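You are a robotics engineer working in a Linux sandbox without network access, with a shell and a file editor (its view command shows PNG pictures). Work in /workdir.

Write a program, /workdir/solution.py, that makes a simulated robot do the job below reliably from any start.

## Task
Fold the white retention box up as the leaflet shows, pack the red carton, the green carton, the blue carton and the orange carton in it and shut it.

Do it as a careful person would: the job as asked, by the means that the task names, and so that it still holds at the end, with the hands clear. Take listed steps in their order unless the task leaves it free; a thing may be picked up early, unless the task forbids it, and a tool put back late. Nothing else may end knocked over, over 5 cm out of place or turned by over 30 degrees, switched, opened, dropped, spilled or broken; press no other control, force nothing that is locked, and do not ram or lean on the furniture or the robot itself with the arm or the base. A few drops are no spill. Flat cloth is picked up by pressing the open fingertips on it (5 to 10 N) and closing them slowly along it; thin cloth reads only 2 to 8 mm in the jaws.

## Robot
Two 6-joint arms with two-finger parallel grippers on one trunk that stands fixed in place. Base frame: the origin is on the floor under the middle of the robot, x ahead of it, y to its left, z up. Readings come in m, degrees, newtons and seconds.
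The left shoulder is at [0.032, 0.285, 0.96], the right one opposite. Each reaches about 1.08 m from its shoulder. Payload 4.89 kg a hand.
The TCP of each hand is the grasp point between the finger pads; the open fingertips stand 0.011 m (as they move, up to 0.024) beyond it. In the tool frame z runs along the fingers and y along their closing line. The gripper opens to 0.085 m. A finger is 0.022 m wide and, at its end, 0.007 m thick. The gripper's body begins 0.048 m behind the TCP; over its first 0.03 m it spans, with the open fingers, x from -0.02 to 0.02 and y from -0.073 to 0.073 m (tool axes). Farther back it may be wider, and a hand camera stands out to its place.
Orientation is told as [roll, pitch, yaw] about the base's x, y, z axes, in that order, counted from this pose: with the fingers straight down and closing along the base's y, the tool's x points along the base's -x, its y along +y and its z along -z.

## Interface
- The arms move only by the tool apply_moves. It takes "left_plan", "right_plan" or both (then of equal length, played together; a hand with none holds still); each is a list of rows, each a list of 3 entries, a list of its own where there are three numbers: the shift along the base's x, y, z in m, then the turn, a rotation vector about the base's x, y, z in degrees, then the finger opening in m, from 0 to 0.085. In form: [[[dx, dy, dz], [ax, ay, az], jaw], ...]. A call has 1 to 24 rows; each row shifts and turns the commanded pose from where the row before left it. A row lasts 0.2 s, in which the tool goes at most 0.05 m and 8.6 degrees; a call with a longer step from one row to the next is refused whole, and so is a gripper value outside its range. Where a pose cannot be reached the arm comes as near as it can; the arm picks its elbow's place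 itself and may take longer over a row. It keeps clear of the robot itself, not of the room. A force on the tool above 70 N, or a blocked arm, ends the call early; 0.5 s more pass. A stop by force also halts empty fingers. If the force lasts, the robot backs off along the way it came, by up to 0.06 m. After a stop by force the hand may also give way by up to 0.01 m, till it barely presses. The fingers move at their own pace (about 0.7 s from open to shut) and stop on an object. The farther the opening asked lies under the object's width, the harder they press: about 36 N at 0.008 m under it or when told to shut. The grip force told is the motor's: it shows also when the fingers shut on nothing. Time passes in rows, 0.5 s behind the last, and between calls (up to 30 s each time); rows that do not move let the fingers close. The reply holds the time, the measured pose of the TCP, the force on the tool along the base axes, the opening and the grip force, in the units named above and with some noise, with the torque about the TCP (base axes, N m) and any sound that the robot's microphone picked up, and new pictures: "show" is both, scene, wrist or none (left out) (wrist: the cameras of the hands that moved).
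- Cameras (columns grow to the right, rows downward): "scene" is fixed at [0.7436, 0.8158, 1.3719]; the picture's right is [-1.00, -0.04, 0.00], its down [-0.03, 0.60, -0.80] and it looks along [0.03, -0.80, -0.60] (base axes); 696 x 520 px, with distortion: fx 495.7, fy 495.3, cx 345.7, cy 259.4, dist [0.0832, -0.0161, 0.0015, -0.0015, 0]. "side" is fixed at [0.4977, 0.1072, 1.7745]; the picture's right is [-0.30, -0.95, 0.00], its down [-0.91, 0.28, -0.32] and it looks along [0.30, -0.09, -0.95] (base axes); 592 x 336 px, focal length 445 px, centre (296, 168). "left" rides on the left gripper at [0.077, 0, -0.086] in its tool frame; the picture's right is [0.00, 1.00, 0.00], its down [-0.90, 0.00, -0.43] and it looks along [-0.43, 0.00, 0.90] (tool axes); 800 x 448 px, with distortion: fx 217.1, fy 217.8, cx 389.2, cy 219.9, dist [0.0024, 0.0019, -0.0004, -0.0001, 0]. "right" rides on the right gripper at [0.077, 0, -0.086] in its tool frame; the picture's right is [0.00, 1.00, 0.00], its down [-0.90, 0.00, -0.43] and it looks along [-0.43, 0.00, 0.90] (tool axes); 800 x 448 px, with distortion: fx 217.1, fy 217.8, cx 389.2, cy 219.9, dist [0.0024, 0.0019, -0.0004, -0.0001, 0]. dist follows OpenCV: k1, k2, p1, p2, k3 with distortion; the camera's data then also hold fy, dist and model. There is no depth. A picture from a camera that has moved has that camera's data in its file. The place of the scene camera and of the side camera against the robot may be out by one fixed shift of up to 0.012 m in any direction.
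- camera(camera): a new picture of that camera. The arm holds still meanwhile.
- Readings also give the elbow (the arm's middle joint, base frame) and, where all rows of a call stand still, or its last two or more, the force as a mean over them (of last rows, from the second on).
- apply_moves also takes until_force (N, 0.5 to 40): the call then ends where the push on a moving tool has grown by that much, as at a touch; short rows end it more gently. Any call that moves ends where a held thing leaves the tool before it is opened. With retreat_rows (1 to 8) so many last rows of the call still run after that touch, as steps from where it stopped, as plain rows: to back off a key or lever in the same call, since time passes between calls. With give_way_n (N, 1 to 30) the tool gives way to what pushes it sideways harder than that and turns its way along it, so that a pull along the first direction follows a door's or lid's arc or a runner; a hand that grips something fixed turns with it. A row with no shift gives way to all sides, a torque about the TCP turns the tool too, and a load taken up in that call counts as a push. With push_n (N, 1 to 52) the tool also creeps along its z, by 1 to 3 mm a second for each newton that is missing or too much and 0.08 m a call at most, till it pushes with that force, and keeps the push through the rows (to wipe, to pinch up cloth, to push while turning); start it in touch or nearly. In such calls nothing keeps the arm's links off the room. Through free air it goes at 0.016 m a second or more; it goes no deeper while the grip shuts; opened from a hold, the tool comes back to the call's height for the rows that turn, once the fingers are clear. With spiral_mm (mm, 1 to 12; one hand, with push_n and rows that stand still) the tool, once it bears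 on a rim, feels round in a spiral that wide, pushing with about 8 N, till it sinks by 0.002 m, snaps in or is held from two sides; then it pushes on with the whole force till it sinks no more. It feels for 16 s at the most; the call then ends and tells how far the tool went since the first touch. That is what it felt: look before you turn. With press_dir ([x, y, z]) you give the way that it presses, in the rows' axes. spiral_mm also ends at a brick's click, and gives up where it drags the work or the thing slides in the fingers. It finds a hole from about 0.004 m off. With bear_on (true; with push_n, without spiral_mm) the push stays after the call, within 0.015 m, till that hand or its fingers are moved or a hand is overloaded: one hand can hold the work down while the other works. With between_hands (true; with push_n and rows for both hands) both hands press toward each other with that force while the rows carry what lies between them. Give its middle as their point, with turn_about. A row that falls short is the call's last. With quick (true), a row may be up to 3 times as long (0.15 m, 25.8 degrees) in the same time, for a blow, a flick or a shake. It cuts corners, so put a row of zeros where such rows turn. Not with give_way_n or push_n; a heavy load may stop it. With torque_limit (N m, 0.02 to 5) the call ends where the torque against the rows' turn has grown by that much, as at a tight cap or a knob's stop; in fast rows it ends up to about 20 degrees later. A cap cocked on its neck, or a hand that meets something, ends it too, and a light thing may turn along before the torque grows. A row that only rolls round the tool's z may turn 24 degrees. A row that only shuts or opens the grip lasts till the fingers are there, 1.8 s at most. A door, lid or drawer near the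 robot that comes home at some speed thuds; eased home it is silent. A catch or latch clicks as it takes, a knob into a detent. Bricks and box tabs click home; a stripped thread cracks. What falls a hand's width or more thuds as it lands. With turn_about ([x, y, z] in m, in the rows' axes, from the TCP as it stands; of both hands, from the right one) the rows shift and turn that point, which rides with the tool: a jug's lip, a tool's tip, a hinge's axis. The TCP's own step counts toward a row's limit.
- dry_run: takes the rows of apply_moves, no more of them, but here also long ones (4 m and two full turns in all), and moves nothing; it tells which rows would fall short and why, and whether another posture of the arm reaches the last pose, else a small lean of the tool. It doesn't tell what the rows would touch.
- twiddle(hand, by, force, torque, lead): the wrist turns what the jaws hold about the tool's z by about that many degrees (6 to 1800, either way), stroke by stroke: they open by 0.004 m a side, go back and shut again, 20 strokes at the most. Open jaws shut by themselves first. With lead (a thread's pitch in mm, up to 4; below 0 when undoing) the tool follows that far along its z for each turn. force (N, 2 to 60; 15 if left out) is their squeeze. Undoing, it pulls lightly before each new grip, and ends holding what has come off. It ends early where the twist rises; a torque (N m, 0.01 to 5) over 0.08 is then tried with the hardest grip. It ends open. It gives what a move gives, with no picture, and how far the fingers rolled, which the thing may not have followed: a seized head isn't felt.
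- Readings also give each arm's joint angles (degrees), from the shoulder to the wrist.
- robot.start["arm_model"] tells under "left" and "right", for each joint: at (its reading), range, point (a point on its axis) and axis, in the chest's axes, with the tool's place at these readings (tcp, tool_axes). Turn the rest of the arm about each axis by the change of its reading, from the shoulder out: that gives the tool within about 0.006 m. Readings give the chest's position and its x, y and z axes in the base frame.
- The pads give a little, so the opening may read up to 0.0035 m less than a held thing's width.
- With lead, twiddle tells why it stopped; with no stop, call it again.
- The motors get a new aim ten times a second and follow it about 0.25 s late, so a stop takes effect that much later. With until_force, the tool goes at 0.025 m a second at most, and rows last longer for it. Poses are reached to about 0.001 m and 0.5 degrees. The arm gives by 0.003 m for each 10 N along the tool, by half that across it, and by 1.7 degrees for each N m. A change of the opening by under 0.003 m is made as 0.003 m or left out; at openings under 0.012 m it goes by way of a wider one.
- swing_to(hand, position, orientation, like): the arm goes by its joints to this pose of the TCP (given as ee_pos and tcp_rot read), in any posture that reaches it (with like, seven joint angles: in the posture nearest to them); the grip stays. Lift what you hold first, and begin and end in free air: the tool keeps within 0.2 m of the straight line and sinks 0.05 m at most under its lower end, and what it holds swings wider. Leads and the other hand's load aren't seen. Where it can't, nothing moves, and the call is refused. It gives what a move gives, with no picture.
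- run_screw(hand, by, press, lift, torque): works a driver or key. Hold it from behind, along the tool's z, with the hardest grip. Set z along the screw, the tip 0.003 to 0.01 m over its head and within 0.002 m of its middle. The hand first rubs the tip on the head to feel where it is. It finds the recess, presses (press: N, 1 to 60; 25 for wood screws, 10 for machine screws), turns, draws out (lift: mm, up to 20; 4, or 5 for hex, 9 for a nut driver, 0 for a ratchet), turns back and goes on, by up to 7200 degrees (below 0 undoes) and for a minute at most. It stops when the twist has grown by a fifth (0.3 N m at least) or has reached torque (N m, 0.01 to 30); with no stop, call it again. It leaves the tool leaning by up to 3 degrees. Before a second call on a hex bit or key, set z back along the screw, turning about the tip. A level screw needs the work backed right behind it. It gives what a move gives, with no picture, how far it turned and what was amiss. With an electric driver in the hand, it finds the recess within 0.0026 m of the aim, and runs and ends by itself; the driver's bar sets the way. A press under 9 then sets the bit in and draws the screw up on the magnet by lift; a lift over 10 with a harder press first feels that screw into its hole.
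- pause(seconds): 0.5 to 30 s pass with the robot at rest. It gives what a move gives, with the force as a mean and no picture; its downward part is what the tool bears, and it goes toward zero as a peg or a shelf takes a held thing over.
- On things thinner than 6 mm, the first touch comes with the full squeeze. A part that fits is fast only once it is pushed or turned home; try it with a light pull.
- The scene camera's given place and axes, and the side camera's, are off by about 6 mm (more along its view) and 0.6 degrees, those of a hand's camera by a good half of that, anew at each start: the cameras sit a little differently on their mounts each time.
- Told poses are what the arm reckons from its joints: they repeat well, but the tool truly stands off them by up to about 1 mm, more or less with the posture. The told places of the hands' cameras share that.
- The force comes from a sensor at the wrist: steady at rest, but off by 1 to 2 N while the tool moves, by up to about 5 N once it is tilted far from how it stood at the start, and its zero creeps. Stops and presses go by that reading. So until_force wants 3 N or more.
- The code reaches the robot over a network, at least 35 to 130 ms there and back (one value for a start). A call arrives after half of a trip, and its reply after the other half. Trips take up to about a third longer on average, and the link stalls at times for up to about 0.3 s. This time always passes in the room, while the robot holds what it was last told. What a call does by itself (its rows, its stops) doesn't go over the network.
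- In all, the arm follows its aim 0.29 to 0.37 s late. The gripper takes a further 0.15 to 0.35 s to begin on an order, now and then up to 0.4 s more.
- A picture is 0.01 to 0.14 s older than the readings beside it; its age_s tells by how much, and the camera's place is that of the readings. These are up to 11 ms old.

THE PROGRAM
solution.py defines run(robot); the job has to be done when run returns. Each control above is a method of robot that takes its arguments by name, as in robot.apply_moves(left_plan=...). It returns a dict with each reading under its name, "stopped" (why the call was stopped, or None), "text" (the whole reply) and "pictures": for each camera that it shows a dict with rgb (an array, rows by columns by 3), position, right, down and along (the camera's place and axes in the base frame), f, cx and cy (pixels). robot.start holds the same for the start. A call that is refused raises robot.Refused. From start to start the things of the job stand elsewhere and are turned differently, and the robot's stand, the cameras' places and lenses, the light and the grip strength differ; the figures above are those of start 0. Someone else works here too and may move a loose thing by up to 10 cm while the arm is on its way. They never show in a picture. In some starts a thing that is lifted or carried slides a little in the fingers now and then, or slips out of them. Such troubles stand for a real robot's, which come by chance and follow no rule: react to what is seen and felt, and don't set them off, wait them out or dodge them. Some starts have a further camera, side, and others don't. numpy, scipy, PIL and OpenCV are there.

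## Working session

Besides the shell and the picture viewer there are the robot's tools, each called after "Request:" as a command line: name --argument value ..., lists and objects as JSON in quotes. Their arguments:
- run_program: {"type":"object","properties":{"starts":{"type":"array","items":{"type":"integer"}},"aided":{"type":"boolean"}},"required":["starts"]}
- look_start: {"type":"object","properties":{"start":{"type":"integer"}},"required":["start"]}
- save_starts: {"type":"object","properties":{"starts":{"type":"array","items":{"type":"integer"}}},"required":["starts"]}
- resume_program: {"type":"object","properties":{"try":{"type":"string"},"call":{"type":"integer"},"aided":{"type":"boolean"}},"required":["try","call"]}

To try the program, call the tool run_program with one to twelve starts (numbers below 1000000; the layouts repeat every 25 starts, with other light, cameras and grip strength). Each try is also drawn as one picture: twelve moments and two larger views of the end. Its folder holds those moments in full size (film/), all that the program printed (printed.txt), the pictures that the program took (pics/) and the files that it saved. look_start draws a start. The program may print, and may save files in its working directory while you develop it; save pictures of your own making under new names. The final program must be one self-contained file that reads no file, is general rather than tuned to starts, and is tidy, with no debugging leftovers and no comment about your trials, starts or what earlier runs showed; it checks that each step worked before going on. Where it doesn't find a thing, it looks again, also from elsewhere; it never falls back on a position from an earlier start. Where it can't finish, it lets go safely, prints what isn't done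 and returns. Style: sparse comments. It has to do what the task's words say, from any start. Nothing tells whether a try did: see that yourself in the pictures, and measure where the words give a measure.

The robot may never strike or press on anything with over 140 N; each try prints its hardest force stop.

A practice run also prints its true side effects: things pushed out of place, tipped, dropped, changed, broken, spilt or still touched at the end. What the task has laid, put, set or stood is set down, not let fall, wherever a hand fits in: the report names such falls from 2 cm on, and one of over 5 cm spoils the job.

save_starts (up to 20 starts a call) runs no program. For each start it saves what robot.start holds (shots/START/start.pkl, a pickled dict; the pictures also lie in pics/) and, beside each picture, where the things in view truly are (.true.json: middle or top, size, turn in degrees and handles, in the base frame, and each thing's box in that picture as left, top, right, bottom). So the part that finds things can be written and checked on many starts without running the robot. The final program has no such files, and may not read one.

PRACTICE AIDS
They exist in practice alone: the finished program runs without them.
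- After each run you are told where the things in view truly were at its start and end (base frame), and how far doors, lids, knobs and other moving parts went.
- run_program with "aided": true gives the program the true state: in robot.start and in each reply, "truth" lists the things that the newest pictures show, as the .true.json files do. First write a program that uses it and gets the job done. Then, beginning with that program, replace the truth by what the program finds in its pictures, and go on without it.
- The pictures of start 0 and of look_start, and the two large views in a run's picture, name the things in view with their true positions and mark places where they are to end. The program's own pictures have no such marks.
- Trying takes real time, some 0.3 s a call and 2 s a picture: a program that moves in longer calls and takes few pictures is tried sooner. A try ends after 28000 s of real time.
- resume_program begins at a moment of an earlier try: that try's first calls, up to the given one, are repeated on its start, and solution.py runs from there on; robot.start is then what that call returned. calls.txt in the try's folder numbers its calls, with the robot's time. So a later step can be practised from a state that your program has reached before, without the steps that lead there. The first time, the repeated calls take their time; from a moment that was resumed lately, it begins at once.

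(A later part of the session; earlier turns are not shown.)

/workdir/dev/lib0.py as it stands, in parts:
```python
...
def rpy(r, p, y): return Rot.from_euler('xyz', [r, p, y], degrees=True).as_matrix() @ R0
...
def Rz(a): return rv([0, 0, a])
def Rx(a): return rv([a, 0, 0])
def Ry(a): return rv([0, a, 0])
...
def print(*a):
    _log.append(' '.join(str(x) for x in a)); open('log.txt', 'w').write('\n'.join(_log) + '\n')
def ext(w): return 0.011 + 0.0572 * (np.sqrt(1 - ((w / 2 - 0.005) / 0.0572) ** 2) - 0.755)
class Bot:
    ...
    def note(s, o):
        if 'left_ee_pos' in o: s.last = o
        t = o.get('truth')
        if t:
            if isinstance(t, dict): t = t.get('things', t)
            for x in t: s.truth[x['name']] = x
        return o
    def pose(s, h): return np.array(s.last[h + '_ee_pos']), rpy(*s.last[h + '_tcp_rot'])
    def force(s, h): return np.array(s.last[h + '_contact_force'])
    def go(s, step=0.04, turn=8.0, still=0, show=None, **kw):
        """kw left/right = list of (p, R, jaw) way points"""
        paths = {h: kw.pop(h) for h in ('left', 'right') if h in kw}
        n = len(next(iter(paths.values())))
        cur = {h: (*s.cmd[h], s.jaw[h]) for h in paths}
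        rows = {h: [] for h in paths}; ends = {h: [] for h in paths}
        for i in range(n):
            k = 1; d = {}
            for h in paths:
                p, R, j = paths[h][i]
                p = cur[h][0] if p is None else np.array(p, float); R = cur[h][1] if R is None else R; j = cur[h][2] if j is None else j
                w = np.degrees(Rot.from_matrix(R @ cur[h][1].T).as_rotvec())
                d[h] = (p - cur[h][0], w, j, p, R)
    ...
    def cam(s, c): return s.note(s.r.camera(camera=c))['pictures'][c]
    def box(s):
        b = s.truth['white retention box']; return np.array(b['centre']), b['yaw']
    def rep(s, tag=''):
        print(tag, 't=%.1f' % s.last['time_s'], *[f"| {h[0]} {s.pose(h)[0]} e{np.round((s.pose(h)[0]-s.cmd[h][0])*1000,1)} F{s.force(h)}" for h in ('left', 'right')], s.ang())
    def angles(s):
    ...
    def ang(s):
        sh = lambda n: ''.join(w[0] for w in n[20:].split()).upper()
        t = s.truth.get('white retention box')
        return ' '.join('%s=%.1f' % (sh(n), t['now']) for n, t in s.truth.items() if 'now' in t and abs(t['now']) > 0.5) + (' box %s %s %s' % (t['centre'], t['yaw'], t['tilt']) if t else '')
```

```bash
cd /workdir/dev; python3 - <<'E'
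s=open('lib0.py').read()
s=s.replace("cur = {h: (*s.cmd[h], s.jaw[h]) for h in paths}","cur = {h: (*s.pose(h), s.jaw[h]) for h in paths}")
s=s.replace("""{s.pose(h)[0]} e{np.round((s.pose(h)[0]-s.cmd[h][0])*1000,1)} F""","""e{np.round((s.pose(h)[0]-s.cmd[h][0])*1000,1)} F""")
open('lib0.py','w').write(s)
E
cat > e3.py <<'E'
def run(robot):
    b = Bot(robot)
    c, yaw = b.box(); B = Rz(yaw); c[2] = 0.74
    def W(x, y, z, R, j): 
        R = B @ R; return (c + B @ np.array([x, y, z]) - R[:, 2] * ext(j), R, j)
    Rh = rpy(35, -15, 0); Rp = rpy(-0, 0, 0)
    b.go(left=[W(-0.162, 0.03, 0.02, Rp, 0.0)], right=[W(0.05, -0.05, 0.1, Rh, 0.0)])
    b.go(right=[W(0.05, -0.05, 0.011, Rh, 0.0)], left=[W(-0.162, 0.03, 0.006, Rp, 0.0)])
    b.go(right=[(None, None, None)], still=5, push_n=15, bear_on=True, press_dir=[0, 0, -1]); b.rep('hold')
    b.go(left=[W(-0.162, 0.03, -0.01, Rp, 0.0)], until_force=3); b.rep('table')
    p = b.pose('left')[0]; z0 = p[2] - 0.74 - ext(0) + 0.0005; print(z0)
    b.go(left=[W(-0.158, 0.03, z0, Rp, 0.0), W(-0.150, 0.03, z0, Rp, 0.0)], until_force=4, step=0.002); b.rep('edge')
    p = B.T @ (b.pose('left')[0] - c); r = -p[0] - 0.011 - 0.0914; print('r', r); r -= 0.0015
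    def arc(a, r=r, dz=0): return W(-0.0914 - 0.011 - r * np.cos(np.radians(a)), 0.03, z0 + r * np.sin(np.radians(a)) + dz, Rp, 0.0)
    b.go(left=[arc(a) for a in (0, 5, 10, 15, 20)], step=0.003, still=2); b.rep(20)
    b.go(left=[arc(a) for a in (30, 45)], step=0.005, still=2, show='wrist'); b.rep(45)
    if b.truth['white retention box left side']['now'] < 10: return
    for x, z in ((-0.115, 0.035), (-0.103, 0.035), (-0.085, 0.035), (-0.07, 0.028), (-0.062, 0.018), (-0.06, 0.01)):
        b.go(left=[W(-0.13, 0.03, 0.015, Rp, 0.0), W(-0.115, 0.03, 0.025, Rp, 0.0), W(min(x, -0.085), 0.03, 0.035, Rp, 0.0), W(x, 0.03, z, Rp, 0.0)], step=0.012, still=2); b.rep((x, z))
        b.go(left=[W(min(x, -0.085), 0.03, 0.035, Rp, 0.0), W(-0.16, 0.03, 0.02, Rp, 0.0)], step=0.02); b.rep('released')
    b.cam('left'); b.rep()
    for i in range(2): b.note(robot.pause(seconds=5)); b.rep('pause')
E
cat lib0.py e3.py > ../solution.py
```

```text
(no output)
```

Request:
run_program --starts '[19]' --aided true

```text
start 19: the program ran to its end; ended at 15 s after 7 calls; force stops 0; side effects: ret box is still touched; picture: runs/006_start19/film.png
truly, at the start (base frame, m): white retention box middle [0.749, -0.095, 0.741], turned -2.0 degrees; red carton middle [0.802, 0.389, 0.75], turned -116.0 degrees; white retention box inside top [0.749, -0.093, 0.743], turned -2.0 degrees; green carton middle [0.833, 0.281, 0.75], turned 128.0 degrees; blue carton middle [0.67, -0.389, 0.75], turned -167.0 degrees; orange carton middle [0.922, -0.333, 0.75], turned 96.0 degrees; white retention box left front ear middle [0.628, -0.194, 0.741], turned to -0.0 degrees (shut 90.0, open 0.0); white retention box left lid wing middle [0.648, 0.113, 0.741], turned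 to 0.0 degrees (shut 90.0, open 0.0); white retention box left back ear middle [0.634, 0.011, 0.741], turned to 0.0 degrees (shut 90.0, open 0.0); white retention box inner wall middle [0.744, -0.257, 0.741], turned to -0.0 degrees (shut 90.0, open 0.0); white retention box wall top middle [0.745, -0.228, 0.741], turned to -0.0 degrees (shut 90.0, open 0.0); white retention box front wall middle [0.746, -0.198, 0.741], turned to -0.0 degrees (shut 90.0, open 0.0); white retention box left side middle [0.631, -0.091, 0.741], turned to -0.0 degrees (shut 90.0, open 0.0); white retention box lid middle [0.755, 0.106, 0.741], turned to 0.0 degrees (shut 90.0, open 0.0); white retention box lid flap middle [0.758, 0.2, 0.741], turned to 0.0 degrees (shut 90.0, open 0.0); white retention box back wall middle [0.752, 0.008, 0.741], turned to -0.0 degrees (shut 90.0, open 0.0)
truly, at the end (base frame, m): white retention box middle [0.75, -0.095, 0.741], turned -2.0 degrees; red carton middle [0.802, 0.389, 0.75], turned -116.0 degrees; white retention box inside top [0.75, -0.093, 0.743], turned -2.0 degrees; green carton middle [0.833, 0.281, 0.75], turned 128.0 degrees; blue carton middle [0.67, -0.389, 0.75], turned -167.0 degrees; orange carton middle [0.922, -0.333, 0.75], turned 96.0 degrees; white retention box front wall middle [0.746, -0.198, 0.741], turned to 0.0 degrees (shut 90.0, open 0.0); white retention box left side middle [0.632, -0.09, 0.742], turned to 0.6 degrees (shut 90.0, open 0.0); white retention box right front ear middle [0.864, -0.201, 0.741], turned to 0.0 degrees (shut 90.0, open 0.0); white retention box wall top middle [0.745, -0.228, 0.742], turned to -0.0 degrees (shut 90.0, open 0.0); white retention box left back ear middle [0.636, 0.012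, 0.742], turned to 0.0 degrees (shut 90.0, open 0.0); white retention box right side middle [0.868, -0.099, 0.741], turned to 0.0 degrees (shut 90.0, open 0.0); white retention box inner wall middle [0.744, -0.257, 0.742], turned to -0.0 degrees (shut 90.0, open 0.0); white retention box left front ear middle [0.628, -0.193, 0.742], turned to 0.0 degrees (shut 90.0, open 0.0); white retention box back wall middle [0.754, 0.009, 0.741], turned to 0.0 degrees (shut 90.0, open 0.0); white retention box right back ear middle [0.871, 0.004, 0.742], turned to 0.0 degrees (shut 90.0, open 0.0)
truly, parts that move: white retention box left front ear turns from 90 (shut) to 0 (open) degrees: -0 at the start, -0 to -0 on the way, 0 at the end; white retention box left lid wing turns from 90 (shut) to 0 (open) degrees: 0 at the start, 0 to 0 on the way, -0 at the end; white retention box left back ear turns from 90 (shut) to 0 (open) degrees: 0 at the start, 0 to 0 on the way, 0 at the end; white retention box inner wall turns from 90 (shut) to 0 (open) degrees: -0 at the start, -0 to -0 on the way, -0 at the end; white retention box wall top turns from 90 (shut) to 0 (open) degrees: -0 at the start, -0 to -0 on the way, -0 at the end; white retention box front wall turns from 90 (shut) to 0 (open) degrees: -0 at the start, -0 to -0 on the way, 0 at the end; white retention box left side turns from 90 (shut) to 0 (open) degrees: -0 at the start, -0 to 0.6 on the way, 0.6 at the end; white retention box lid turns from 90 (shut) to 0 (open) degrees: 0 at the start, 0 to 0 on the way, 0 at the end
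```

```bash
/workdir/last
```

```text
/workdir/runs/006_start19
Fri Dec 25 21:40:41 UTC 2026
hold t=6.1 | l e[-0.2  0.4  0.8] F[-0.4  0.3 -0.2] | r e[ 0.4 -0.2 -6.3] F[-1.5 -0.1 15.2]  box [0.749, -0.095, 0.741] -2.0 0
STOP stopped in row 1 (left hand): the force on the tool changed by as much as w []
table t=7.5 | l e[0. 0. 0.] F[0.2 0.3 0.4] | r e[ 0.4 -0.2 -6.3] F[-1.2 -0.1 15.2]  box [0.749, -0.095, 0.741] -2.0 0
-0.00029504948138458055
STOP stopped in row 6 (left hand): the force on the tool changed by as much as w []
edge t=9.4 | l e[0. 0. 0.] F[0.1 0.  0.2] | r e[ 0.7 -0.3 -6.3] F[-0.8 -0.1 15. ]  box [0.749, -0.095, 0.741] -2.0 0
r 0.05311695622732514
20 t=12.4 | l e[ 0.4  1.1 -0.2] F[ 0.1  0.5 -0.9] | r e[ 0.9 -0.2 -6.3] F[ 0.5  0.3 15. ] LS=0.6 box [0.75, -0.095, 0.741] -2.0 0
45 t=14.6 | l e[-0.4 -0.3 -0.1] F[-1.2  1.2 -0.5] | r e[ 0.9 -0.2 -6.3] F[ 0.2  0.3 14.8] LS=0.6 box [0.75, -0.095, 0.741] -2.0 0
```

```bash
cd /workdir/dev; cat > e4.py <<'E'
def run(robot):
    b = Bot(robot)
    c, yaw = b.box(); B = Rz(yaw); c[2] = 0.74
    def W(x, y, z, R, j): 
        R = B @ R; return (c + B @ np.array([x, y, z]) - R[:, 2] * ext(j), R, j)
    Rh = rpy(0, -20, 80); Rp = rpy(-0, 0, 0)
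    b.go(left=[W(-0.162, 0.03, 0.02, Rp, 0.0)], right=[W(-0.06, -0.06, 0.1, Rh, 0.0)])
    b.go(right=[W(-0.07, -0.05, 0.011, Rh, 0.0)], left=[W(-0.162, 0.03, 0.006, Rp, 0.0)])
    b.go(right=[(None, None, None)], still=5, push_n=25, bear_on=True, press_dir=[0, 0, -1]); b.rep('hold')
    b.go(left=[W(-0.162, 0.03, -0.01, Rp, 0.0)], until_force=3); b.rep('table')
    p = b.pose('left')[0]; z0 = p[2] - 0.74 - ext(0) + 0.0003; print(z0)
    b.go(left=[W(-0.158, 0.03, z0, Rp, 0.0), W(-0.150, 0.03, z0, Rp, 0.0)], until_force=4, step=0.002); b.rep('edge')
    b.cam('right'); b.cam('left')
    def mv(d, **k):
        b.note(robot.apply_moves(left_plan=[[(B @ d).tolist(), [0, 0, 0], 0.0]] + [[[0, 0, 0], [0, 0, 0], 0.0]] * 2, **k)); print(d, B.T @ (b.pose('left')[0] - c) - [0, 0, ext(0)], b.force('left'), b.force('right'), b.ang())
    mv([0.001, 0, 0]); mv([0.001, 0, 0]);  mv([0.001, 0, 0]); b.cam('right')
    for i in range(5): mv([0.0007, 0, 0.001])
    b.cam('right')
    for i in range(3): mv([0.001, 0, 0.003])
    b.cam('right')
E
cat lib0.py e4.py > ../solution.py
```

```text
(no output)
```

Request:
run_program --starts '[19]' --aided true

```text
start 19: the program ran to its end; ended at 27 s after 21 calls; force stops 0; side effects: ret box is still touched; picture: runs/007_start19/film.png
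truly, at the start (base frame, m): white retention box middle [0.749, -0.095, 0.741], turned -2.0 degrees; red carton middle [0.802, 0.389, 0.75], turned -116.0 degrees; white retention box inside top [0.749, -0.093, 0.743], turned -2.0 degrees; green carton middle [0.833, 0.281, 0.75], turned 128.0 degrees; blue carton middle [0.67, -0.389, 0.75], turned -167.0 degrees; orange carton middle [0.922, -0.333, 0.75], turned 96.0 degrees; white retention box left front ear middle [0.628, -0.194, 0.741], turned to -0.0 degrees (shut 90.0, open 0.0); white retention box left lid wing middle [0.648, 0.113, 0.741], turned to 0.0 degrees (shut 90.0, open 0.0); white retention box left back ear middle [0.634, 0.011, 0.741], turned to 0.0 degrees (shut 90.0, open 0.0); white retention box inner wall middle [0.744, -0.257, 0.741], turned to -0.0 degrees (shut 90.0, open 0.0); white retention box wall top middle [0.745, -0.228, 0.741], turned to -0.0 degrees (shut 90.0, open 0.0); white retention box front wall middle [0.746, -0.198, 0.741], turned to -0.0 degrees (shut 90.0, open 0.0); white retention box left side middle [0.631, -0.091, 0.741], turned to -0.0 degrees (shut 90.0, open 0.0); white retention box lid middle [0.755, 0.106, 0.741], turned to 0.0 degrees (shut 90.0, open 0.0); white retention box lid flap middle [0.758, 0.2, 0.741], turned to 0.0 degrees (shut 90.0, open 0.0); white retention box back wall middle [0.752, 0.008, 0.741], turned to -0.0 degrees (shut 90.0, open 0.0)
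truly, at the end (base frame, m): white retention box middle [0.754, -0.099, 0.741], turned -5.0 degrees; red carton middle [0.802, 0.389, 0.75], turned -116.0 degrees; white retention box inside top [0.754, -0.098, 0.743], turned -5.0 degrees; green carton middle [0.833, 0.281, 0.75], turned 128.0 degrees; blue carton middle [0.67, -0.389, 0.75], turned -167.0 degrees; orange carton middle [0.922, -0.333, 0.75], turned 96.0 degrees; white retention box left side middle [0.636, -0.089, 0.742], turned to 0.2 degrees (shut 90.0, open 0.0); white retention box left front ear middle [0.628, -0.192, 0.742], turned to 0.0 degrees (shut 90.0, open 0.0); white retention box front wall middle [0.745, -0.202, 0.742], turned to 0.0 degrees (shut 90.0, open 0.0); white retention box left back ear middle [0.645, 0.013, 0.742], turned to 0.0 degrees (shut 90.0, open 0.0); white retention box wall top middle [0.743, -0.232, 0.742], turned to -0.0 degrees (shut 90.0, open 0.0); white retention box inner wall middle [0.74, -0.261, 0.742], turned to -0.0 degrees (shut 90.0, open 0.0); white retention box back wall middle [0.763, 0.004, 0.742], turned to 0.0 degrees (shut 90.0, open 0.0); white retention box left lid wing middle [0.665, 0.113, 0.742], turned to 0.0 degrees (shut 90.0, open 0.0); white retention box right front ear middle [0.863, -0.212, 0.742], turned to 0.0 degrees (shut 90.0, open 0.0); white retention box right side middle [0.872, -0.109, 0.742], turned to 0.0 degrees (shut 90.0, open 0.0)
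truly, parts that move: white retention box left front ear turns from 90 (shut) to 0 (open) degrees: -0 at the start, -0 to -0 on the way, 0 at the end; white retention box left lid wing turns from 90 (shut) to 0 (open) degrees: 0 at the start, 0 to 0 on the way, 0 at the end; white retention box left back ear turns from 90 (shut) to 0 (open) degrees: 0 at the start, 0 to 0 on the way, 0 at the end; white retention box inner wall turns from 90 (shut) to 0 (open) degrees: -0 at the start, -0 to -0 on the way, -0 at the end; white retention box wall top turns from 90 (shut) to 0 (open) degrees: -0 at the start, -0 to -0 on the way, -0 at the end; white retention box front wall turns from 90 (shut) to 0 (open) degrees: -0 at the start, -0 to -0 on the way, 0 at the end; white retention box left side turns from 90 (shut) to 0 (open) degrees: -0 at the start, -0 to 6.1 on the way, 0.2 at the end; white retention box lid turns from 90 (shut) to 0 (open) degrees: 0 at the start, 0 to 0 on the way, 0 at the end
```

```bash
/workdir/last; cd /workdir; python3 - <<'E'
from PIL import Image
import glob,os
d=max(glob.glob('/workdir/runs/*'),key=os.path.getmtime)
f=sorted(glob.glob(d+'/pics/*_right.png'))[1:5]; print(f)
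W=Image.new('RGB',(1600,2*448))
for i,x in enumerate(f): W.paste(Image.open(x).rotate(180),((i%2)*800,(i//2)*448))
W.save('tmp/a.png')
E
```

```text
/workdir/runs/007_start19
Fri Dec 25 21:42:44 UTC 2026
hold t=6.5 | l e[-0.1  0.2  1. ] F[-0.4  0.4  0.2] | r e[-0.1  0.  -5.8] F[-5.7  0.  24.8]  box [0.749, -0.095, 0.741] -2.0 0
STOP stopped in row 1 (left hand): the force on the tool changed by as much as w []
table t=8.0 | l e[0. 0. 0.] F[0.  0.4 0.7] | r e[-0.1  0.  -5.8] F[-5.5 -0.2 24.8]  box [0.749, -0.095, 0.741] -2.0 0
-0.0006950494813845586
STOP stopped in row 7 (left hand): the force on the tool changed by as much as w []
edge t=9.9 | l e[0. 0. 0.] F[ 0.2 -0.1 -0.1] | r e[ 0.8 -0.2 -5.8] F[-3.6 -0.3 24.6]  box [0.75, -0.096, 0.741] -3.0 0
[0.001, 0, 0] [-0.154   0.0302 -0.0005] [-0.2  0.1 -0.2] [-3.4 -0.1 24.5]  box [0.75, -0.096, 0.741] -3.0 0
[0.001, 0, 0] [-0.1536  0.0298 -0.0009] [-1.3 -0.1 -0.2] [-2.9 -0.4 24.5]  box [0.751, -0.096, 0.741] -3.0 0
[0.001, 0, 0] [-0.1531  0.03   -0.0009] [-5.4  1.2  1.5] [-2.3 -0.2 24.2]  box [0.751, -0.096, 0.741] -3.0 0
[0.0007, 0, 0.001] [-0.1524  0.0302 -0.0007] [-4.6  1.4 -0.4] [-2.  -0.5 24. ]  box [0.751, -0.097, 0.741] -3.0 0
[0.0007, 0, 0.001] [-0.1515  0.0308  0.    ] [-4.1  1.  -1.3] [-1.4 -0.4 23.9] LS=0.9 box [0.752, -0.097, 0.741] -3.0 0
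[0.0007, 0, 0.001] [-0.1507  0.0307  0.0007] [-4.6  3.4 -0.7] [-0.5 -0.9 23.6] LS=1.4 box [0.753, -0.098, 0.741] -4.0 0
[0.0007, 0, 0.001] [-0.1505  0.0302  0.0018] [-4.1  2.6 -1.8] [-0.5 -0.9 23.9] LS=2.6 box [0.753, -0.098, 0.741] -4.0 0
[0.0007, 0, 0.001] [-0.1501  0.0306  0.0025] [-4.2  1.1 -1.1] [ 0.2 -0.8 23.5] LS=3.1 box [0.753, -0.098, 0.741] -4.0 0
[0.001, 0, 0.003] [-0.149   0.0306  0.0053] [-4.   2.4 -1.6] [ 0.5 -0.8 23.6] LS=6.1 box [0.753, -0.099, 0.741] -4.0 0
[0.001, 0, 0.003] [-0.146   0.0306  0.0096] [-0.3  0.9  0. ] [ 0.8 -1.  23.5]  box [0.754, -0.099, 0.741] -5.0 0
[0.001, 0, 0.003] [-0.1457  0.0301  0.0125] [-0.7  0.6 -0.5] [ 1.7 -1.4 24.5]  box [0.754, -0.099, 0.741] -5.0 0
['/workdir/runs/007_start19/pics/007_right.png', '/workdir/runs/007_start19/pics/013_right.png', '/workdir/runs/007_start19/pics/020_right.png', '/workdir/runs/007_start19/pics/025_right.png']
```

View /workdir/tmp/a.png

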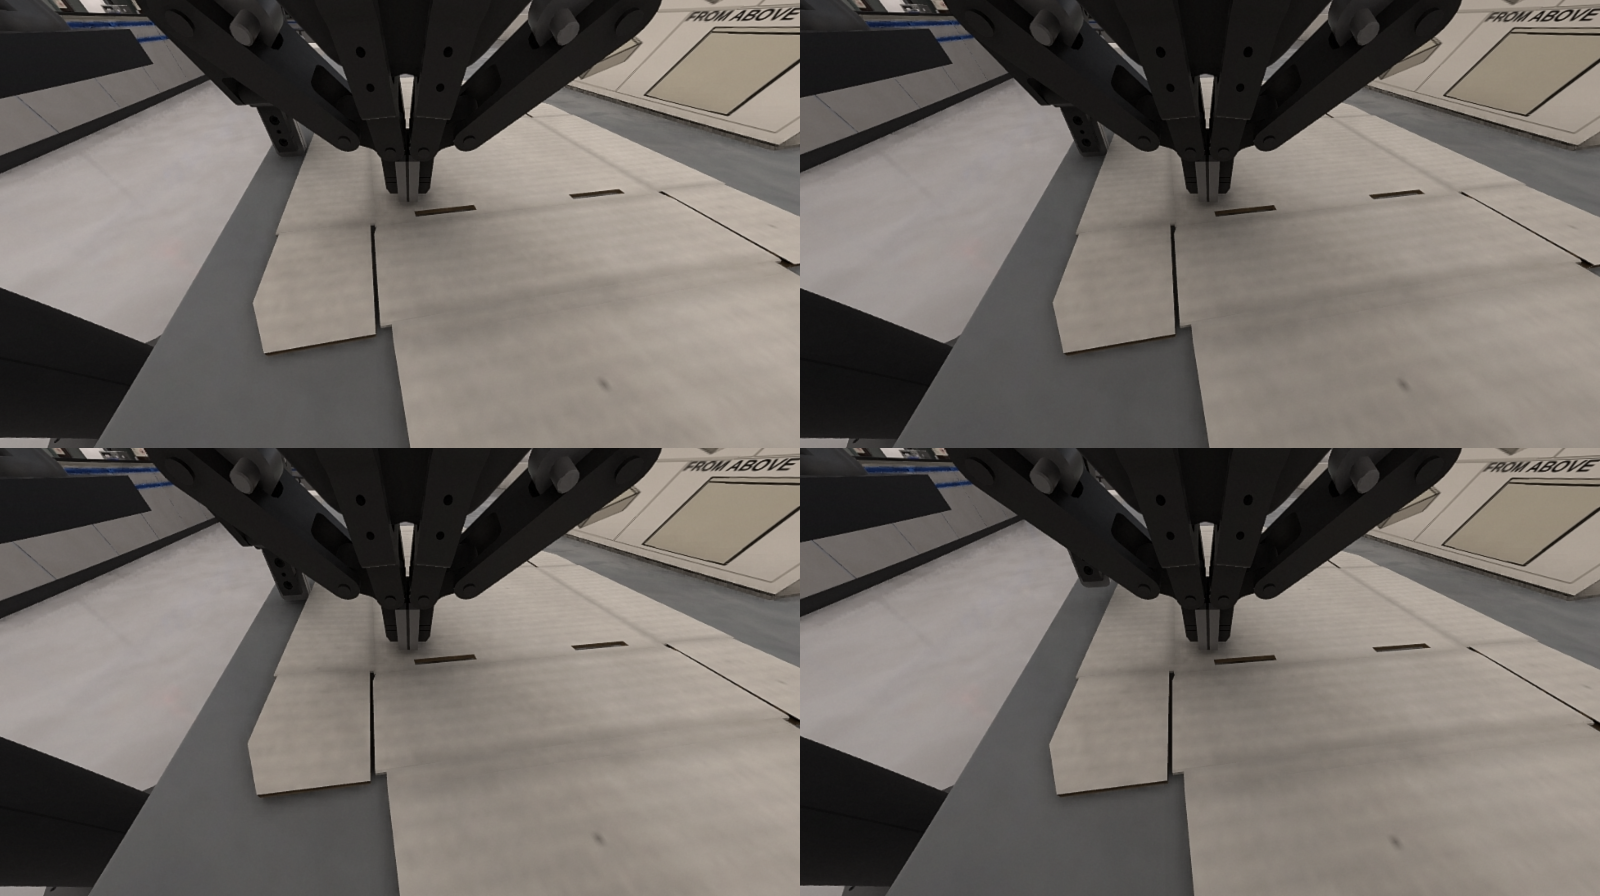

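```bash
cd /workdir/dev; cat > e5.py <<'E'
def run(robot):
    b = Bot(robot)
    c, yaw = b.box(); B = Rz(yaw); c[2] = 0.74
    def W(x, y, z, R, j): 
        R = B @ R; return (c + B @ np.array([x, y, z]) - R[:, 2] * ext(j), R, j)
    Rh = rpy(0, 20, -20); Rh = Ry(15) @ Rx(0) @ rpy(0, 0, 90); Rh = rpy(0, 0, 0); Rp = rpy(0, -5, 0)
    Rh = Rx(20) @ rpy(0, 0, 0); Y = -0.03
    b.go(left=[W(-0.162, Y, 0.02, Rp, 0.0)], right=[W(0.07, Y, 0.1, Rh, 0.0)])
    b.go(right=[W(0.07, Y, 0.011, Rh, 0.0)], left=[W(-0.162, Y, 0.006, Rp, 0.0)])
    b.go(right=[(None, None, None)], still=5, push_n=25, bear_on=True, press_dir=[0, 0, -1]); b.rep('hold')
    b.go(left=[W(-0.162, Y, -0.01, Rp, 0.0)], until_force=3); b.rep('table')
    def st(tag): print(tag, 't=%.1f' % b.last['time_s'], B.T @ (b.pose('left')[0] - c + b.pose('left')[1][:, 2] * ext(0)), b.force('left'), b.force('right'), b.ang())
    def mv(d, n=1, s=2, **k):
        o = b.note(robot.apply_moves(left_plan=[[(B @ d / n).tolist(), [0, 0, 0], 0.0]] * n + [[[0, 0, 0], [0, 0, 0], 0.0]] * s, **k)); st(d)
        if o['stopped']: print(o['stopped'])
    px = (B @ [1, 0, 0]).tolist()
    mv([0.004, 0, 0.0003], s=0)
    mv([0, 0, 0], push_n=6, press_dir=px)
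    for i in range(4): mv([0, 0, 0.005], n=2, push_n=6, press_dir=px)
    b.cam('left')
    if b.truth['white retention box left side']['now'] < 10: return
    for x, z in ((-0.14, 0.025), (-0.125, 0.035), (-0.115, 0.035), (-0.103, 0.035), (-0.085, 0.035), (-0.07, 0.028), (-0.062, 0.018), (-0.06, 0.01)):
        b.go(left=[W(min(x, -0.085), Y, 0.035 if x > -0.13 else 0.025, Rp, 0.0), W(x, Y, z, Rp, 0.0)], step=0.012, still=3); st((x, z))
        if x > -0.13:
            b.go(left=[W(min(x, -0.085), Y, 0.035, Rp, 0.0), W(-0.15, Y, 0.022, Rp, 0.0)], step=0.02); st('released')
    b.cam('left'); b.rep()
    for i in range(2): b.note(robot.pause(seconds=5)); b.rep('pause')
E
cat lib0.py e5.py > ../solution.py
```

```text
(no output)
```

Request:
run_program --starts '[19]' --aided true

```text
start 19: the program ran to its end; ended at 17 s after 11 calls; force stops 0; side effects: ret box is still touched; picture: runs/008_start19/film.png
truly, at the start (base frame, m): white retention box middle [0.749, -0.095, 0.741], turned -2.0 degrees; red carton middle [0.802, 0.389, 0.75], turned -116.0 degrees; white retention box inside top [0.749, -0.093, 0.743], turned -2.0 degrees; green carton middle [0.833, 0.281, 0.75], turned 128.0 degrees; blue carton middle [0.67, -0.389, 0.75], turned -167.0 degrees; orange carton middle [0.922, -0.333, 0.75], turned 96.0 degrees; white retention box left front ear middle [0.628, -0.194, 0.741], turned to -0.0 degrees (shut 90.0, open 0.0); white retention box left lid wing middle [0.648, 0.113, 0.741], turned to 0.0 degrees (shut 90.0, open 0.0); white retention box left back ear middle [0.634, 0.011, 0.741], turned to 0.0 degrees (shut 90.0, open 0.0); white retention box inner wall middle [0.744, -0.257, 0.741], turned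 to -0.0 degrees (shut 90.0, open 0.0); white retention box wall top middle [0.745, -0.228, 0.741], turned to -0.0 degrees (shut 90.0, open 0.0); white retention box front wall middle [0.746, -0.198, 0.741], turned to -0.0 degrees (shut 90.0, open 0.0); white retention box left side middle [0.631, -0.091, 0.741], turned to -0.0 degrees (shut 90.0, open 0.0); white retention box lid middle [0.755, 0.106, 0.741], turned to 0.0 degrees (shut 90.0, open 0.0); white retention box lid flap middle [0.758, 0.2, 0.741], turned to 0.0 degrees (shut 90.0, open 0.0); white retention box back wall middle [0.752, 0.008, 0.741], turned to -0.0 degrees (shut 90.0, open 0.0)
truly, at the end (base frame, m): white retention box middle [0.75, -0.095, 0.741], turned -2.0 degrees; red carton middle [0.802, 0.389, 0.75], turned -116.0 degrees; white retention box inside top [0.75, -0.093, 0.743], turned -2.0 degrees; green carton middle [0.833, 0.281, 0.75], turned 128.0 degrees; blue carton middle [0.67, -0.389, 0.75], turned -167.0 degrees; orange carton middle [0.922, -0.333, 0.75], turned 96.0 degrees; white retention box left side middle [0.632, -0.091, 0.742], turned to 0.0 degrees (shut 90.0, open 0.0); white retention box right side middle [0.868, -0.098, 0.741], turned to 0.0 degrees (shut 90.0, open 0.0); white retention box right front ear middle [0.865, -0.201, 0.742], turned to 0.0 degrees (shut 90.0, open 0.0); white retention box left front ear middle [0.629, -0.194, 0.742], turned to 0.0 degrees (shut 90.0, open 0.0); white retention box front wall middle [0.747, -0.198, 0.742], turned to 0.0 degrees (shut 90.0, open 0.0); white retention box wall top middle [0.746, -0.228, 0.742], turned to -0.0 degrees (shut 90.0, open 0.0); white retention box left back ear middle [0.636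, 0.011, 0.742], turned to 0.0 degrees (shut 90.0, open 0.0); white retention box inner wall middle [0.745, -0.257, 0.742], turned to -0.0 degrees (shut 90.0, open 0.0); white retention box right back ear middle [0.871, 0.004, 0.741], turned to 0.0 degrees (shut 90.0, open 0.0); white retention box back wall middle [0.753, 0.008, 0.741], turned to 0.0 degrees (shut 90.0, open 0.0)
truly, parts that move: white retention box left front ear turns from 90 (shut) to 0 (open) degrees: -0 at the start, -0 to -0 on the way, 0 at the end; white retention box left lid wing turns from 90 (shut) to 0 (open) degrees: 0 at the start, 0 to 0 on the way, 0 at the end; white retention box left back ear turns from 90 (shut) to 0 (open) degrees: 0 at the start, 0 to 0 on the way, 0 at the end; white retention box inner wall turns from 90 (shut) to 0 (open) degrees: -0 at the start, -0 to -0 on the way, -0 at the end; white retention box wall top turns from 90 (shut) to 0 (open) degrees: -0 at the start, -0 to -0 on the way, -0 at the end; white retention box front wall turns from 90 (shut) to 0 (open) degrees: -0 at the start, -0 to -0 on the way, 0 at the end; white retention box left side turns from 90 (shut) to 0 (open) degrees: -0 at the start, -0 to 4.1 on the way, 0 at the end; white retention box lid turns from 90 (shut) to 0 (open) degrees: 0 at the start, 0 to 0 on the way, 0 at the end
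```

```bash
/workdir/last
```

```text
/workdir/runs/008_start19
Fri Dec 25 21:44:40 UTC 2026
hold t=6.5 | l e[-0.3  0.9  0.6] F[-0.4  0.4  0.1] | r e[ 0.4 -0.4 -9.3] F[-7.6 -0.7 25.5]  box [0.749, -0.095, 0.741] -2.0 0
STOP stopped in row 1 (left hand): the force on the tool changed by as much as w []
table t=7.9 | l e[0. 0. 0.] F[-0.3 -0.6  2.7] | r e[ 0.5 -0.4 -9.3] F[-7.2 -0.7 25.7]  box [0.749, -0.095, 0.741] -2.0 0
[0.004, 0, 0.0003] t=8.9 [-0.1586 -0.0291  0.0003] [0.  0.4 0.5] [-7.3 -0.8 25.6]  box [0.749, -0.095, 0.741] -2.0 0
[0, 0, 0] t=10.3 [-0.1545 -0.0298  0.0006] [-4.4  0.7  1.7] [-5.7 -0.4 25.2]  box [0.749, -0.095, 0.741] -2.0 0
[0, 0, 0.005] t=11.8 [-0.1539 -0.0295  0.0045] [-4.8  1.2 -1.1] [-3.2 -0.2 24.6] LS=4.1 box [0.75, -0.095, 0.741] -2.0 0
[0, 0, 0.005] t=13.4 [-0.1504 -0.0297  0.0103] [ 0.2  0.6 -0.1] [-3.4 -0.2 24.9]  box [0.75, -0.095, 0.741] -2.0 0
[0, 0, 0.005] t=15.0 [-0.144  -0.0299  0.0152] [-0.6  0.4 -0.7] [-3.3 -0.1 24.7]  box [0.75, -0.095, 0.741] -2.0 0
[0, 0, 0.005] t=16.6 [-0.1376 -0.0301  0.0203] [-0.2  0.   0.3] [-3.3 -0.2 24.8]  box [0.75, -0.095, 0.741] -2.0 0
```

```bash
cd /workdir/dev; cat > e5.py <<'E'
def run(robot):
    b = Bot(robot)
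    c, yaw = b.box(); B = Rz(yaw); c[2] = 0.74
    def W(x, y, z, R, j): 
        R = B @ R; return (c + B @ np.array([x, y, z]) - R[:, 2] * ext(j), R, j)
    Rp = rpy(0, -3, 0); Rh = Rx(10) @ rpy(0, 0, 0); Y = -0.03
    b.go(left=[W(-0.162, Y, 0.02, Rp, 0.0)], right=[W(0.07, Y, 0.1, Rh, 0.0)])
    b.go(right=[W(0.07, Y, 0.008, Rh, 0.0)], left=[W(-0.162, Y, 0.006, Rp, 0.0)])
    b.go(right=[(None, None, None)], still=5, push_n=40, bear_on=True, press_dir=[0, 0, -1]); b.rep('hold')
    def st(tag): print(tag, 't=%.1f' % b.last['time_s'], B.T @ (b.pose('left')[0] - c + b.pose('left')[1][:, 2] * ext(0)), b.force('left'), b.force('right'), b.ang())
    def mv(d, n=1, s=2, **k):
        o = b.note(robot.apply_moves(left_plan=[[(B @ d / n).tolist(), [0, 0, 0], 0.0]] * n + [[[0, 0, 0], [0, 0, 0], 0.0]] * s, **k)); st(d)
        if o['stopped']: print(o['stopped'])
    px = (B @ [1, 0, 0]).tolist()
    LS = lambda: b.truth['white retention box left side']['now']
    for F in (10, 16, 22):
        b.go(left=[W(-0.162, Y, 0.006, Rp, 0.0)])
        b.go(left=[W(-0.162, Y, -0.01, Rp, 0.0)], until_force=3); b.rep('table')
        mv([0.004, 0, 0.0], s=0)
        mv([0, 0, 0], push_n=F, press_dir=px)
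        for i in range(8):
            mv([0, 0, 0.003], n=3, push_n=F, press_dir=px)
            if LS() < 1: break
        if LS() > 10: break
    b.cam('left')
    if LS() < 10: return
    for x, z in ((-0.14, 0.025), (-0.125, 0.035), (-0.115, 0.035), (-0.103, 0.035), (-0.085, 0.035), (-0.07, 0.028), (-0.062, 0.018), (-0.06, 0.01)):
        b.go(left=[W(min(x, -0.085), Y, 0.035 if x > -0.13 else 0.025, Rp, 0.0), W(x, Y, z, Rp, 0.0)], step=0.012, still=3); st((x, z))
        if x > -0.13:
            b.go(left=[W(min(x, -0.085), Y, 0.035, Rp, 0.0), W(-0.15, Y, 0.022, Rp, 0.0)], step=0.02); st('released')
    b.cam('left'); b.rep()
    for i in range(2): b.note(robot.pause(seconds=5)); b.rep('pause')
E
cat lib0.py e5.py > ../solution.py
```

```text
(no output)
```

Request:
run_program --starts '[19]' --aided true

```text
start 19: the program ran to its end; ended at 36 s after 24 calls; force stops 0; side effects: ret box is still touched; ret box left side is still touched; picture: runs/009_start19/film.png
truly, at the start (base frame, m): white retention box middle [0.749, -0.095, 0.741], turned -2.0 degrees; red carton middle [0.802, 0.389, 0.75], turned -116.0 degrees; white retention box inside top [0.749, -0.093, 0.743], turned -2.0 degrees; green carton middle [0.833, 0.281, 0.75], turned 128.0 degrees; blue carton middle [0.67, -0.389, 0.75], turned -167.0 degrees; orange carton middle [0.922, -0.333, 0.75], turned 96.0 degrees; white retention box left front ear middle [0.628, -0.194, 0.741], turned to -0.0 degrees (shut 90.0, open 0.0); white retention box left lid wing middle [0.648, 0.113, 0.741], turned to 0.0 degrees (shut 90.0, open 0.0); white retention box left back ear middle [0.634, 0.011, 0.741], turned to 0.0 degrees (shut 90.0, open 0.0);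 white retention box inner wall middle [0.744, -0.257, 0.741], turned to -0.0 degrees (shut 90.0, open 0.0); white retention box wall top middle [0.745, -0.228, 0.741], turned to -0.0 degrees (shut 90.0, open 0.0); white retention box front wall middle [0.746, -0.198, 0.741], turned to -0.0 degrees (shut 90.0, open 0.0); white retention box left side middle [0.631, -0.091, 0.741], turned to -0.0 degrees (shut 90.0, open 0.0); white retention box lid middle [0.755, 0.106, 0.741], turned to 0.0 degrees (shut 90.0, open 0.0); white retention box lid flap middle [0.758, 0.2, 0.741], turned to 0.0 degrees (shut 90.0, open 0.0); white retention box back wall middle [0.752, 0.008, 0.741], turned to -0.0 degrees (shut 90.0, open 0.0)
truly, at the end (base frame, m): white retention box middle [0.754, -0.095, 0.741], turned -2.0 degrees; red carton middle [0.802, 0.389, 0.75], turned -116.0 degrees; white retention box inside top [0.754, -0.093, 0.743], turned -2.0 degrees; green carton middle [0.833, 0.281, 0.75], turned 128.0 degrees; blue carton middle [0.67, -0.389, 0.75], turned -167.0 degrees; orange carton middle [0.922, -0.333, 0.75], turned 96.0 degrees; white retention box left side middle [0.636, -0.091, 0.742], turned to 0.7 degrees (shut 90.0, open 0.0); white retention box right side middle [0.872, -0.098, 0.741], turned to 0.1 degrees (shut 90.0, open 0.0); white retention box left front ear middle [0.633, -0.194, 0.742], turned to 0.0 degrees (shut 90.0, open 0.0); white retention box right front ear middle [0.869, -0.201, 0.742], turned to 0.0 degrees (shut 90.0, open 0.0); white retention box front wall middle [0.751, -0.198, 0.742], turned to 0.1 degrees (shut 90.0, open 0.0); white retention box wall top middle [0.75, -0.228, 0.742], turned to -0.0 degrees (shut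 90.0, open 0.0); white retention box left back ear middle [0.639, 0.011, 0.742], turned to 0.0 degrees (shut 90.0, open 0.0); white retention box inner wall middle [0.749, -0.257, 0.742], turned to -0.0 degrees (shut 90.0, open 0.0); white retention box right back ear middle [0.875, 0.004, 0.742], turned to 0.1 degrees (shut 90.0, open 0.0); white retention box back wall middle [0.757, 0.008, 0.741], turned to 0.1 degrees (shut 90.0, open 0.0)
truly, parts that move: white retention box left front ear turns from 90 (shut) to 0 (open) degrees: -0 at the start, -0 to -0 on the way, 0 at the end; white retention box left lid wing turns from 90 (shut) to 0 (open) degrees: 0 at the start, 0 to 0 on the way, 0 at the end; white retention box left back ear turns from 90 (shut) to 0 (open) degrees: 0 at the start, 0 to 0 on the way, 0 at the end; white retention box inner wall turns from 90 (shut) to 0 (open) degrees: -0 at the start, -0 to -0 on the way, -0 at the end; white retention box wall top turns from 90 (shut) to 0 (open) degrees: -0 at the start, -0 to -0 on the way, -0 at the end; white retention box front wall turns from 90 (shut) to 0 (open) degrees: -0 at the start, -0 to 0.1 on the way, 0.1 at the end; white retention box left side turns from 90 (shut) to 0 (open) degrees: -0 at the start, -0 to 13 on the way, 0.7 at the end; white retention box lid turns from 90 (shut) to 0 (open) degrees: 0 at the start, 0 to 0 on the way, 0 at the end
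```

```bash
/workdir/last
```

```text
/workdir/runs/009_start19
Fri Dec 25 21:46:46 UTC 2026
hold t=6.3 | l e[-0.5 -0.3  1.5] F[-0.5  0.5  0.5] | r e[ 0.3 -0.3 -7.6] F[-12.1  -2.6  38.8]  box [0.749, -0.095, 0.741] -2.0 0
STOP stopped in row 1 (left hand): the force on the tool changed by as much as w []
table t=9.6 | l e[0. 0. 0.] F[-0.6  1.6  1.7] | r e[ 0.6 -0.2 -7.6] F[-12.1  -2.3  40.8]  box [0.749, -0.095, 0.741] -2.0 0
[0.004, 0, 0.0] t=10.5 [-0.158  -0.0301 -0.0004] [-1.2  0.2  0.8] [-11.8  -2.3  40.7]  box [0.749, -0.095, 0.741] -2.0 0
[0, 0, 0] t=11.9 [-0.1538 -0.0305 -0.0002] [-9.   0.9  2.1] [-8.2 -1.6 39.6]  box [0.75, -0.095, 0.741] -2.0 0
[0, 0, 0.003] t=13.7 [-0.1531 -0.0301  0.0013] [-9.1  0.9 -0.9] [-6.7 -1.7 39.2] LS=1.7 box [0.751, -0.095, 0.741] -2.0 0
[0, 0, 0.003] t=15.5 [-0.1525 -0.03    0.0041] [-9.   0.6 -0.8] [-5.7 -1.5 39. ] LS=4.7 box [0.751, -0.095, 0.741] -2.0 0
[0, 0, 0.003] t=17.2 [-0.1519 -0.0299  0.0067] [-9.1  0.9 -0.9] [-4.7 -1.7 39.1] LS=7.5 box [0.752, -0.095, 0.741] -2.0 0
[0, 0, 0.003] t=19.0 [-0.1513 -0.0296  0.0096] [-8.5  0.1 -1.6] [-4.  -1.7 38.7] LS=10.6 box [0.752, -0.095, 0.741] -2.0 0
[0, 0, 0.003] t=20.9 [-0.1503 -0.03    0.0123] [-6.9  0.8 -2.2] [-2.2 -0.5 38.5] LS=13.0 box [0.752, -0.095, 0.741] -2.0 0
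[0, 0, 0.003] t=22.7 [-0.1414 -0.0305  0.0176] [-0.3  0.6 -0.5] [-2.4 -0.4 38.7]  box [0.752, -0.095, 0.741] -2.0 0
STOP stopped in row 1 (left hand): the force on the tool changed by as much as w []
table t=25.0 | l e[0. 0. 0.] F[0.9 0.6 2. ] | r e[ 3.1 -0.1 -7.4] F[-2.2 -0.4 38.4]  box [0.752, -0.095, 0.741] -2.0 0
[0.004, 0, 0.0] t=26.0 [-0.1583 -0.0296 -0.0004] [-1.1  0.2  1.2] [-2.4 -0.5 38.8]  box [0.752, -0.095, 0.741] -2.0 0
[0, 0, 0] t=27.4 [-0.1518 -0.0297 -0.0003] [-15.    3.2   3.9] [-1.2 -0.3 37.8]  box [0.752, -0.095, 0.741] -2.0 0
[0, 0, 0.003] t=29.1 [-0.1513 -0.0298  0.0005] [-15.4   1.   -0.5] [ 0.  -0.3 37.6] LS=0.8 box [0.753, -0.095, 0.741] -2.0 0
STOP stopped in row 1 (left hand): the force on the tool changed by as much as w []
table t=31.6 | l e[0. 0. 0.] F[-0.3 -0.6  1.5] | r e[ 3.8 -0.2 -7.5] F[-0.9 -0.3 38.5] LS=1.3 box [0.753, -0.095, 0.741] -2.0 0
[0.004, 0, 0.0] t=32.5 [-0.1555 -0.03   -0.0002] [-0.8  0.2  1.1] [-0.6 -0.3 38.3] LS=1.3 box [0.753, -0.095, 0.741] -2.0 0
[0, 0, 0] t=33.9 [-0.1506 -0.0304 -0.0005] [-21.5   2.9   4.9] [ 2.6 -0.9 38.6] LS=0.6 box [0.753, -0.095, 0.741] -2.0 0
[0, 0, 0.003] t=35.7 [-0.1499 -0.0302 -0.0004] [-21.    1.1  -0.1] [ 4.3 -0.9 38.3] LS=0.7 box [0.754, -0.095, 0.741] -2.0 0
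```

```bash
cd /workdir/dev; cat > e5.py <<'E'
def run(robot):
    b = Bot(robot)
    c, yaw = b.box(); B = Rz(yaw); c[2] = 0.74
    def W(x, y, z, R, j): 
        R = B @ R; return (c + B @ np.array([x, y, z]) - R[:, 2] * ext(j), R, j)
    Rp = rpy(0, -3, 0); Rh = Rx(10) @ rpy(0, 0, 0); Y = -0.03
    b.go(left=[W(-0.162, Y, 0.02, Rp, 0.0)], right=[W(0.07, Y, 0.1, Rh, 0.0)])
    b.go(right=[W(0.07, Y, 0.008, Rh, 0.0)], left=[W(-0.162, Y, 0.006, Rp, 0.0)])
    b.go(right=[(None, None, None)], still=5, push_n=35, bear_on=True, press_dir=[0, 0, -1]); b.rep('hold')
    def st(tag): print(tag, 't=%.1f' % b.last['time_s'], B.T @ (b.pose('left')[0] - c + b.pose('left')[1][:, 2] * ext(0)), b.force('left'), b.force('right'), b.ang())
    def mv(d, n=1, s=2, **k):
        o = b.note(robot.apply_moves(left_plan=[[(B @ d / n).tolist(), [0, 0, 0], 0.0]] * n + [[[0, 0, 0], [0, 0, 0], 0.0]] * s, **k)); st(np.array(d))
        if o['stopped']: print(o['stopped'])
    px = (B @ [1, 0, 0]).tolist()
    LS = lambda: b.truth['white retention box left side']['now']
    for F in (14, 20):
        b.go(left=[W(-0.162, Y, 0.006, Rp, 0.0)])
        b.go(left=[W(-0.162, Y, -0.01, Rp, 0.0)], until_force=3); b.rep('table')
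        mv([0.004, 0, 0.0], s=0)
        mv([0, 0, 0], push_n=F, press_dir=px)
        A = np.radians([0, 8, 14, 20, 26, 32, 40])
        for i in range(len(A) - 1):
            mv([0.053 * (np.cos(A[i]) - np.cos(A[i + 1])) + 0.0005, 0, 0.053 * (np.sin(A[i + 1]) - np.sin(A[i]))], n=3, push_n=F, press_dir=px)
            if LS() < 1: break
        if LS() > 10: break
    b.cam('left')
    if LS() < 10: return
    c = b.box()[0]; c[2] = 0.74
    for x, z in ((-0.125, 0.03), (-0.115, 0.035), (-0.103, 0.035), (-0.085, 0.035), (-0.07, 0.028), (-0.062, 0.018), (-0.06, 0.01)):
        b.go(left=[W(min(x, -0.085), Y, 0.03, Rp, 0.0), W(x, Y, z, Rp, 0.0)], step=0.012, still=3); st((x, z))
        if x > -0.12:
            b.go(left=[W(min(x, -0.085), Y, 0.035, Rp, 0.0), W(-0.14, Y, 0.025, Rp, 0.0), W(-0.15, Y, 0.012, Rp, 0.0)], step=0.02); st('released')
    b.cam('left'); b.rep()
    for i in range(2): b.note(robot.pause(seconds=5)); b.rep('pause')
E
cat lib0.py e5.py > ../solution.py
```

```text
(no output)
```

Request:
run_program --starts '[19]' --aided true

```text
start 19: the program ran to its end; ended at 63 s after 30 calls; force stops 1, the hardest at 90 N; side effects: ret box is still touched; ret box left side is still touched; picture: runs/010_start19/film.png
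truly, at the start (base frame, m): white retention box middle [0.749, -0.095, 0.741], turned -2.0 degrees; red carton middle [0.802, 0.389, 0.75], turned -116.0 degrees; white retention box inside top [0.749, -0.093, 0.743], turned -2.0 degrees; green carton middle [0.833, 0.281, 0.75], turned 128.0 degrees; blue carton middle [0.67, -0.389, 0.75], turned -167.0 degrees; orange carton middle [0.922, -0.333, 0.75], turned 96.0 degrees; white retention box left front ear middle [0.628, -0.194, 0.741], turned to -0.0 degrees (shut 90.0, open 0.0); white retention box left lid wing middle [0.648, 0.113, 0.741], turned to 0.0 degrees (shut 90.0, open 0.0); white retention box left back ear middle [0.634, 0.011, 0.741], turned to 0.0 degrees (shut 90.0, open 0.0); white retention box inner wall middle [0.744, -0.257, 0.741], turned to -0.0 degrees (shut 90.0, open 0.0); white retention box wall top middle [0.745, -0.228, 0.741], turned to -0.0 degrees (shut 90.0, open 0.0); white retention box front wall middle [0.746, -0.198, 0.741], turned to -0.0 degrees (shut 90.0, open 0.0); white retention box left side middle [0.631, -0.091, 0.741], turned to -0.0 degrees (shut 90.0, open 0.0); white retention box lid middle [0.755, 0.106, 0.741], turned to 0.0 degrees (shut 90.0, open 0.0); white retention box lid flap middle [0.758, 0.2, 0.741], turned to 0.0 degrees (shut 90.0, open 0.0); white retention box back wall middle [0.752, 0.008, 0.741], turned to -0.0 degrees (shut 90.0, open 0.0)
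truly, at the end (base frame, m): white retention box middle [0.755, -0.095, 0.741], turned -1.0 degrees; red carton middle [0.802, 0.389, 0.75], turned -116.0 degrees; white retention box inside top [0.755, -0.094, 0.743], turned -1.0 degrees; green carton middle [0.833, 0.281, 0.75], turned 128.0 degrees; blue carton middle [0.67, -0.389, 0.75], turned -167.0 degrees; orange carton middle [0.922, -0.333, 0.75], turned 96.0 degrees; white retention box left side middle [0.637, -0.093, 0.747], turned to 12.2 degrees (shut 90.0, open 0.0); white retention box right side middle [0.873, -0.098, 0.742], turned to 0.1 degrees (shut 90.0, open 0.0); white retention box right front ear middle [0.87, -0.2, 0.742], turned to 0.0 degrees (shut 90.0, open 0.0); white retention box left front ear middle [0.635, -0.195, 0.747], turned to 0.0 degrees (shut 90.0, open 0.0); white retention box front wall middle [0.753, -0.199, 0.742], turned to 0.2 degrees (shut 90.0, open 0.0); white retention box wall top middle [0.752, -0.228, 0.742], turned to -0.0 degrees (shut 90.0, open 0.0); white retention box left back ear middle [0.64, 0.01, 0.747], turned to 0.0 degrees (shut 90.0, open 0.0); white retention box inner wall middle [0.751, -0.258, 0.742], turned to -0.0 degrees (shut 90.0, open 0.0); white retention box right back ear middle [0.875, 0.005, 0.742], turned to 0.1 degrees (shut 90.0, open 0.0); white retention box back wall middle [0.757, 0.008, 0.741], turned to 0.0 degrees (shut 90.0, open 0.0)
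truly, parts that move: white retention box left front ear turns from 90 (shut) to 0 (open) degrees: -0 at the start, -0 to -0 on the way, 0 at the end; white retention box left lid wing turns from 90 (shut) to 0 (open) degrees: 0 at the start, 0 to 0 on the way, 0 at the end; white retention box left back ear turns from 90 (shut) to 0 (open) degrees: 0 at the start, 0 to 0 on the way, 0 at the end; white retention box inner wall turns from 90 (shut) to 0 (open) degrees: -0 at the start, -0 to -0 on the way, -0 at the end; white retention box wall top turns from 90 (shut) to 0 (open) degrees: -0 at the start, -0 to -0 on the way, -0 at the end; white retention box front wall turns from 90 (shut) to 0 (open) degrees: -0 at the start, -0 to 0.2 on the way, 0.2 at the end; white retention box left side turns from 90 (shut) to 0 (open) degrees: -0 at the start, -0 to 86.5 on the way, 12.2 at the end; white retention box lid turns from 90 (shut) to 0 (open) degrees: 0 at the start, 0 to 0 on the way, 0 at the end
```

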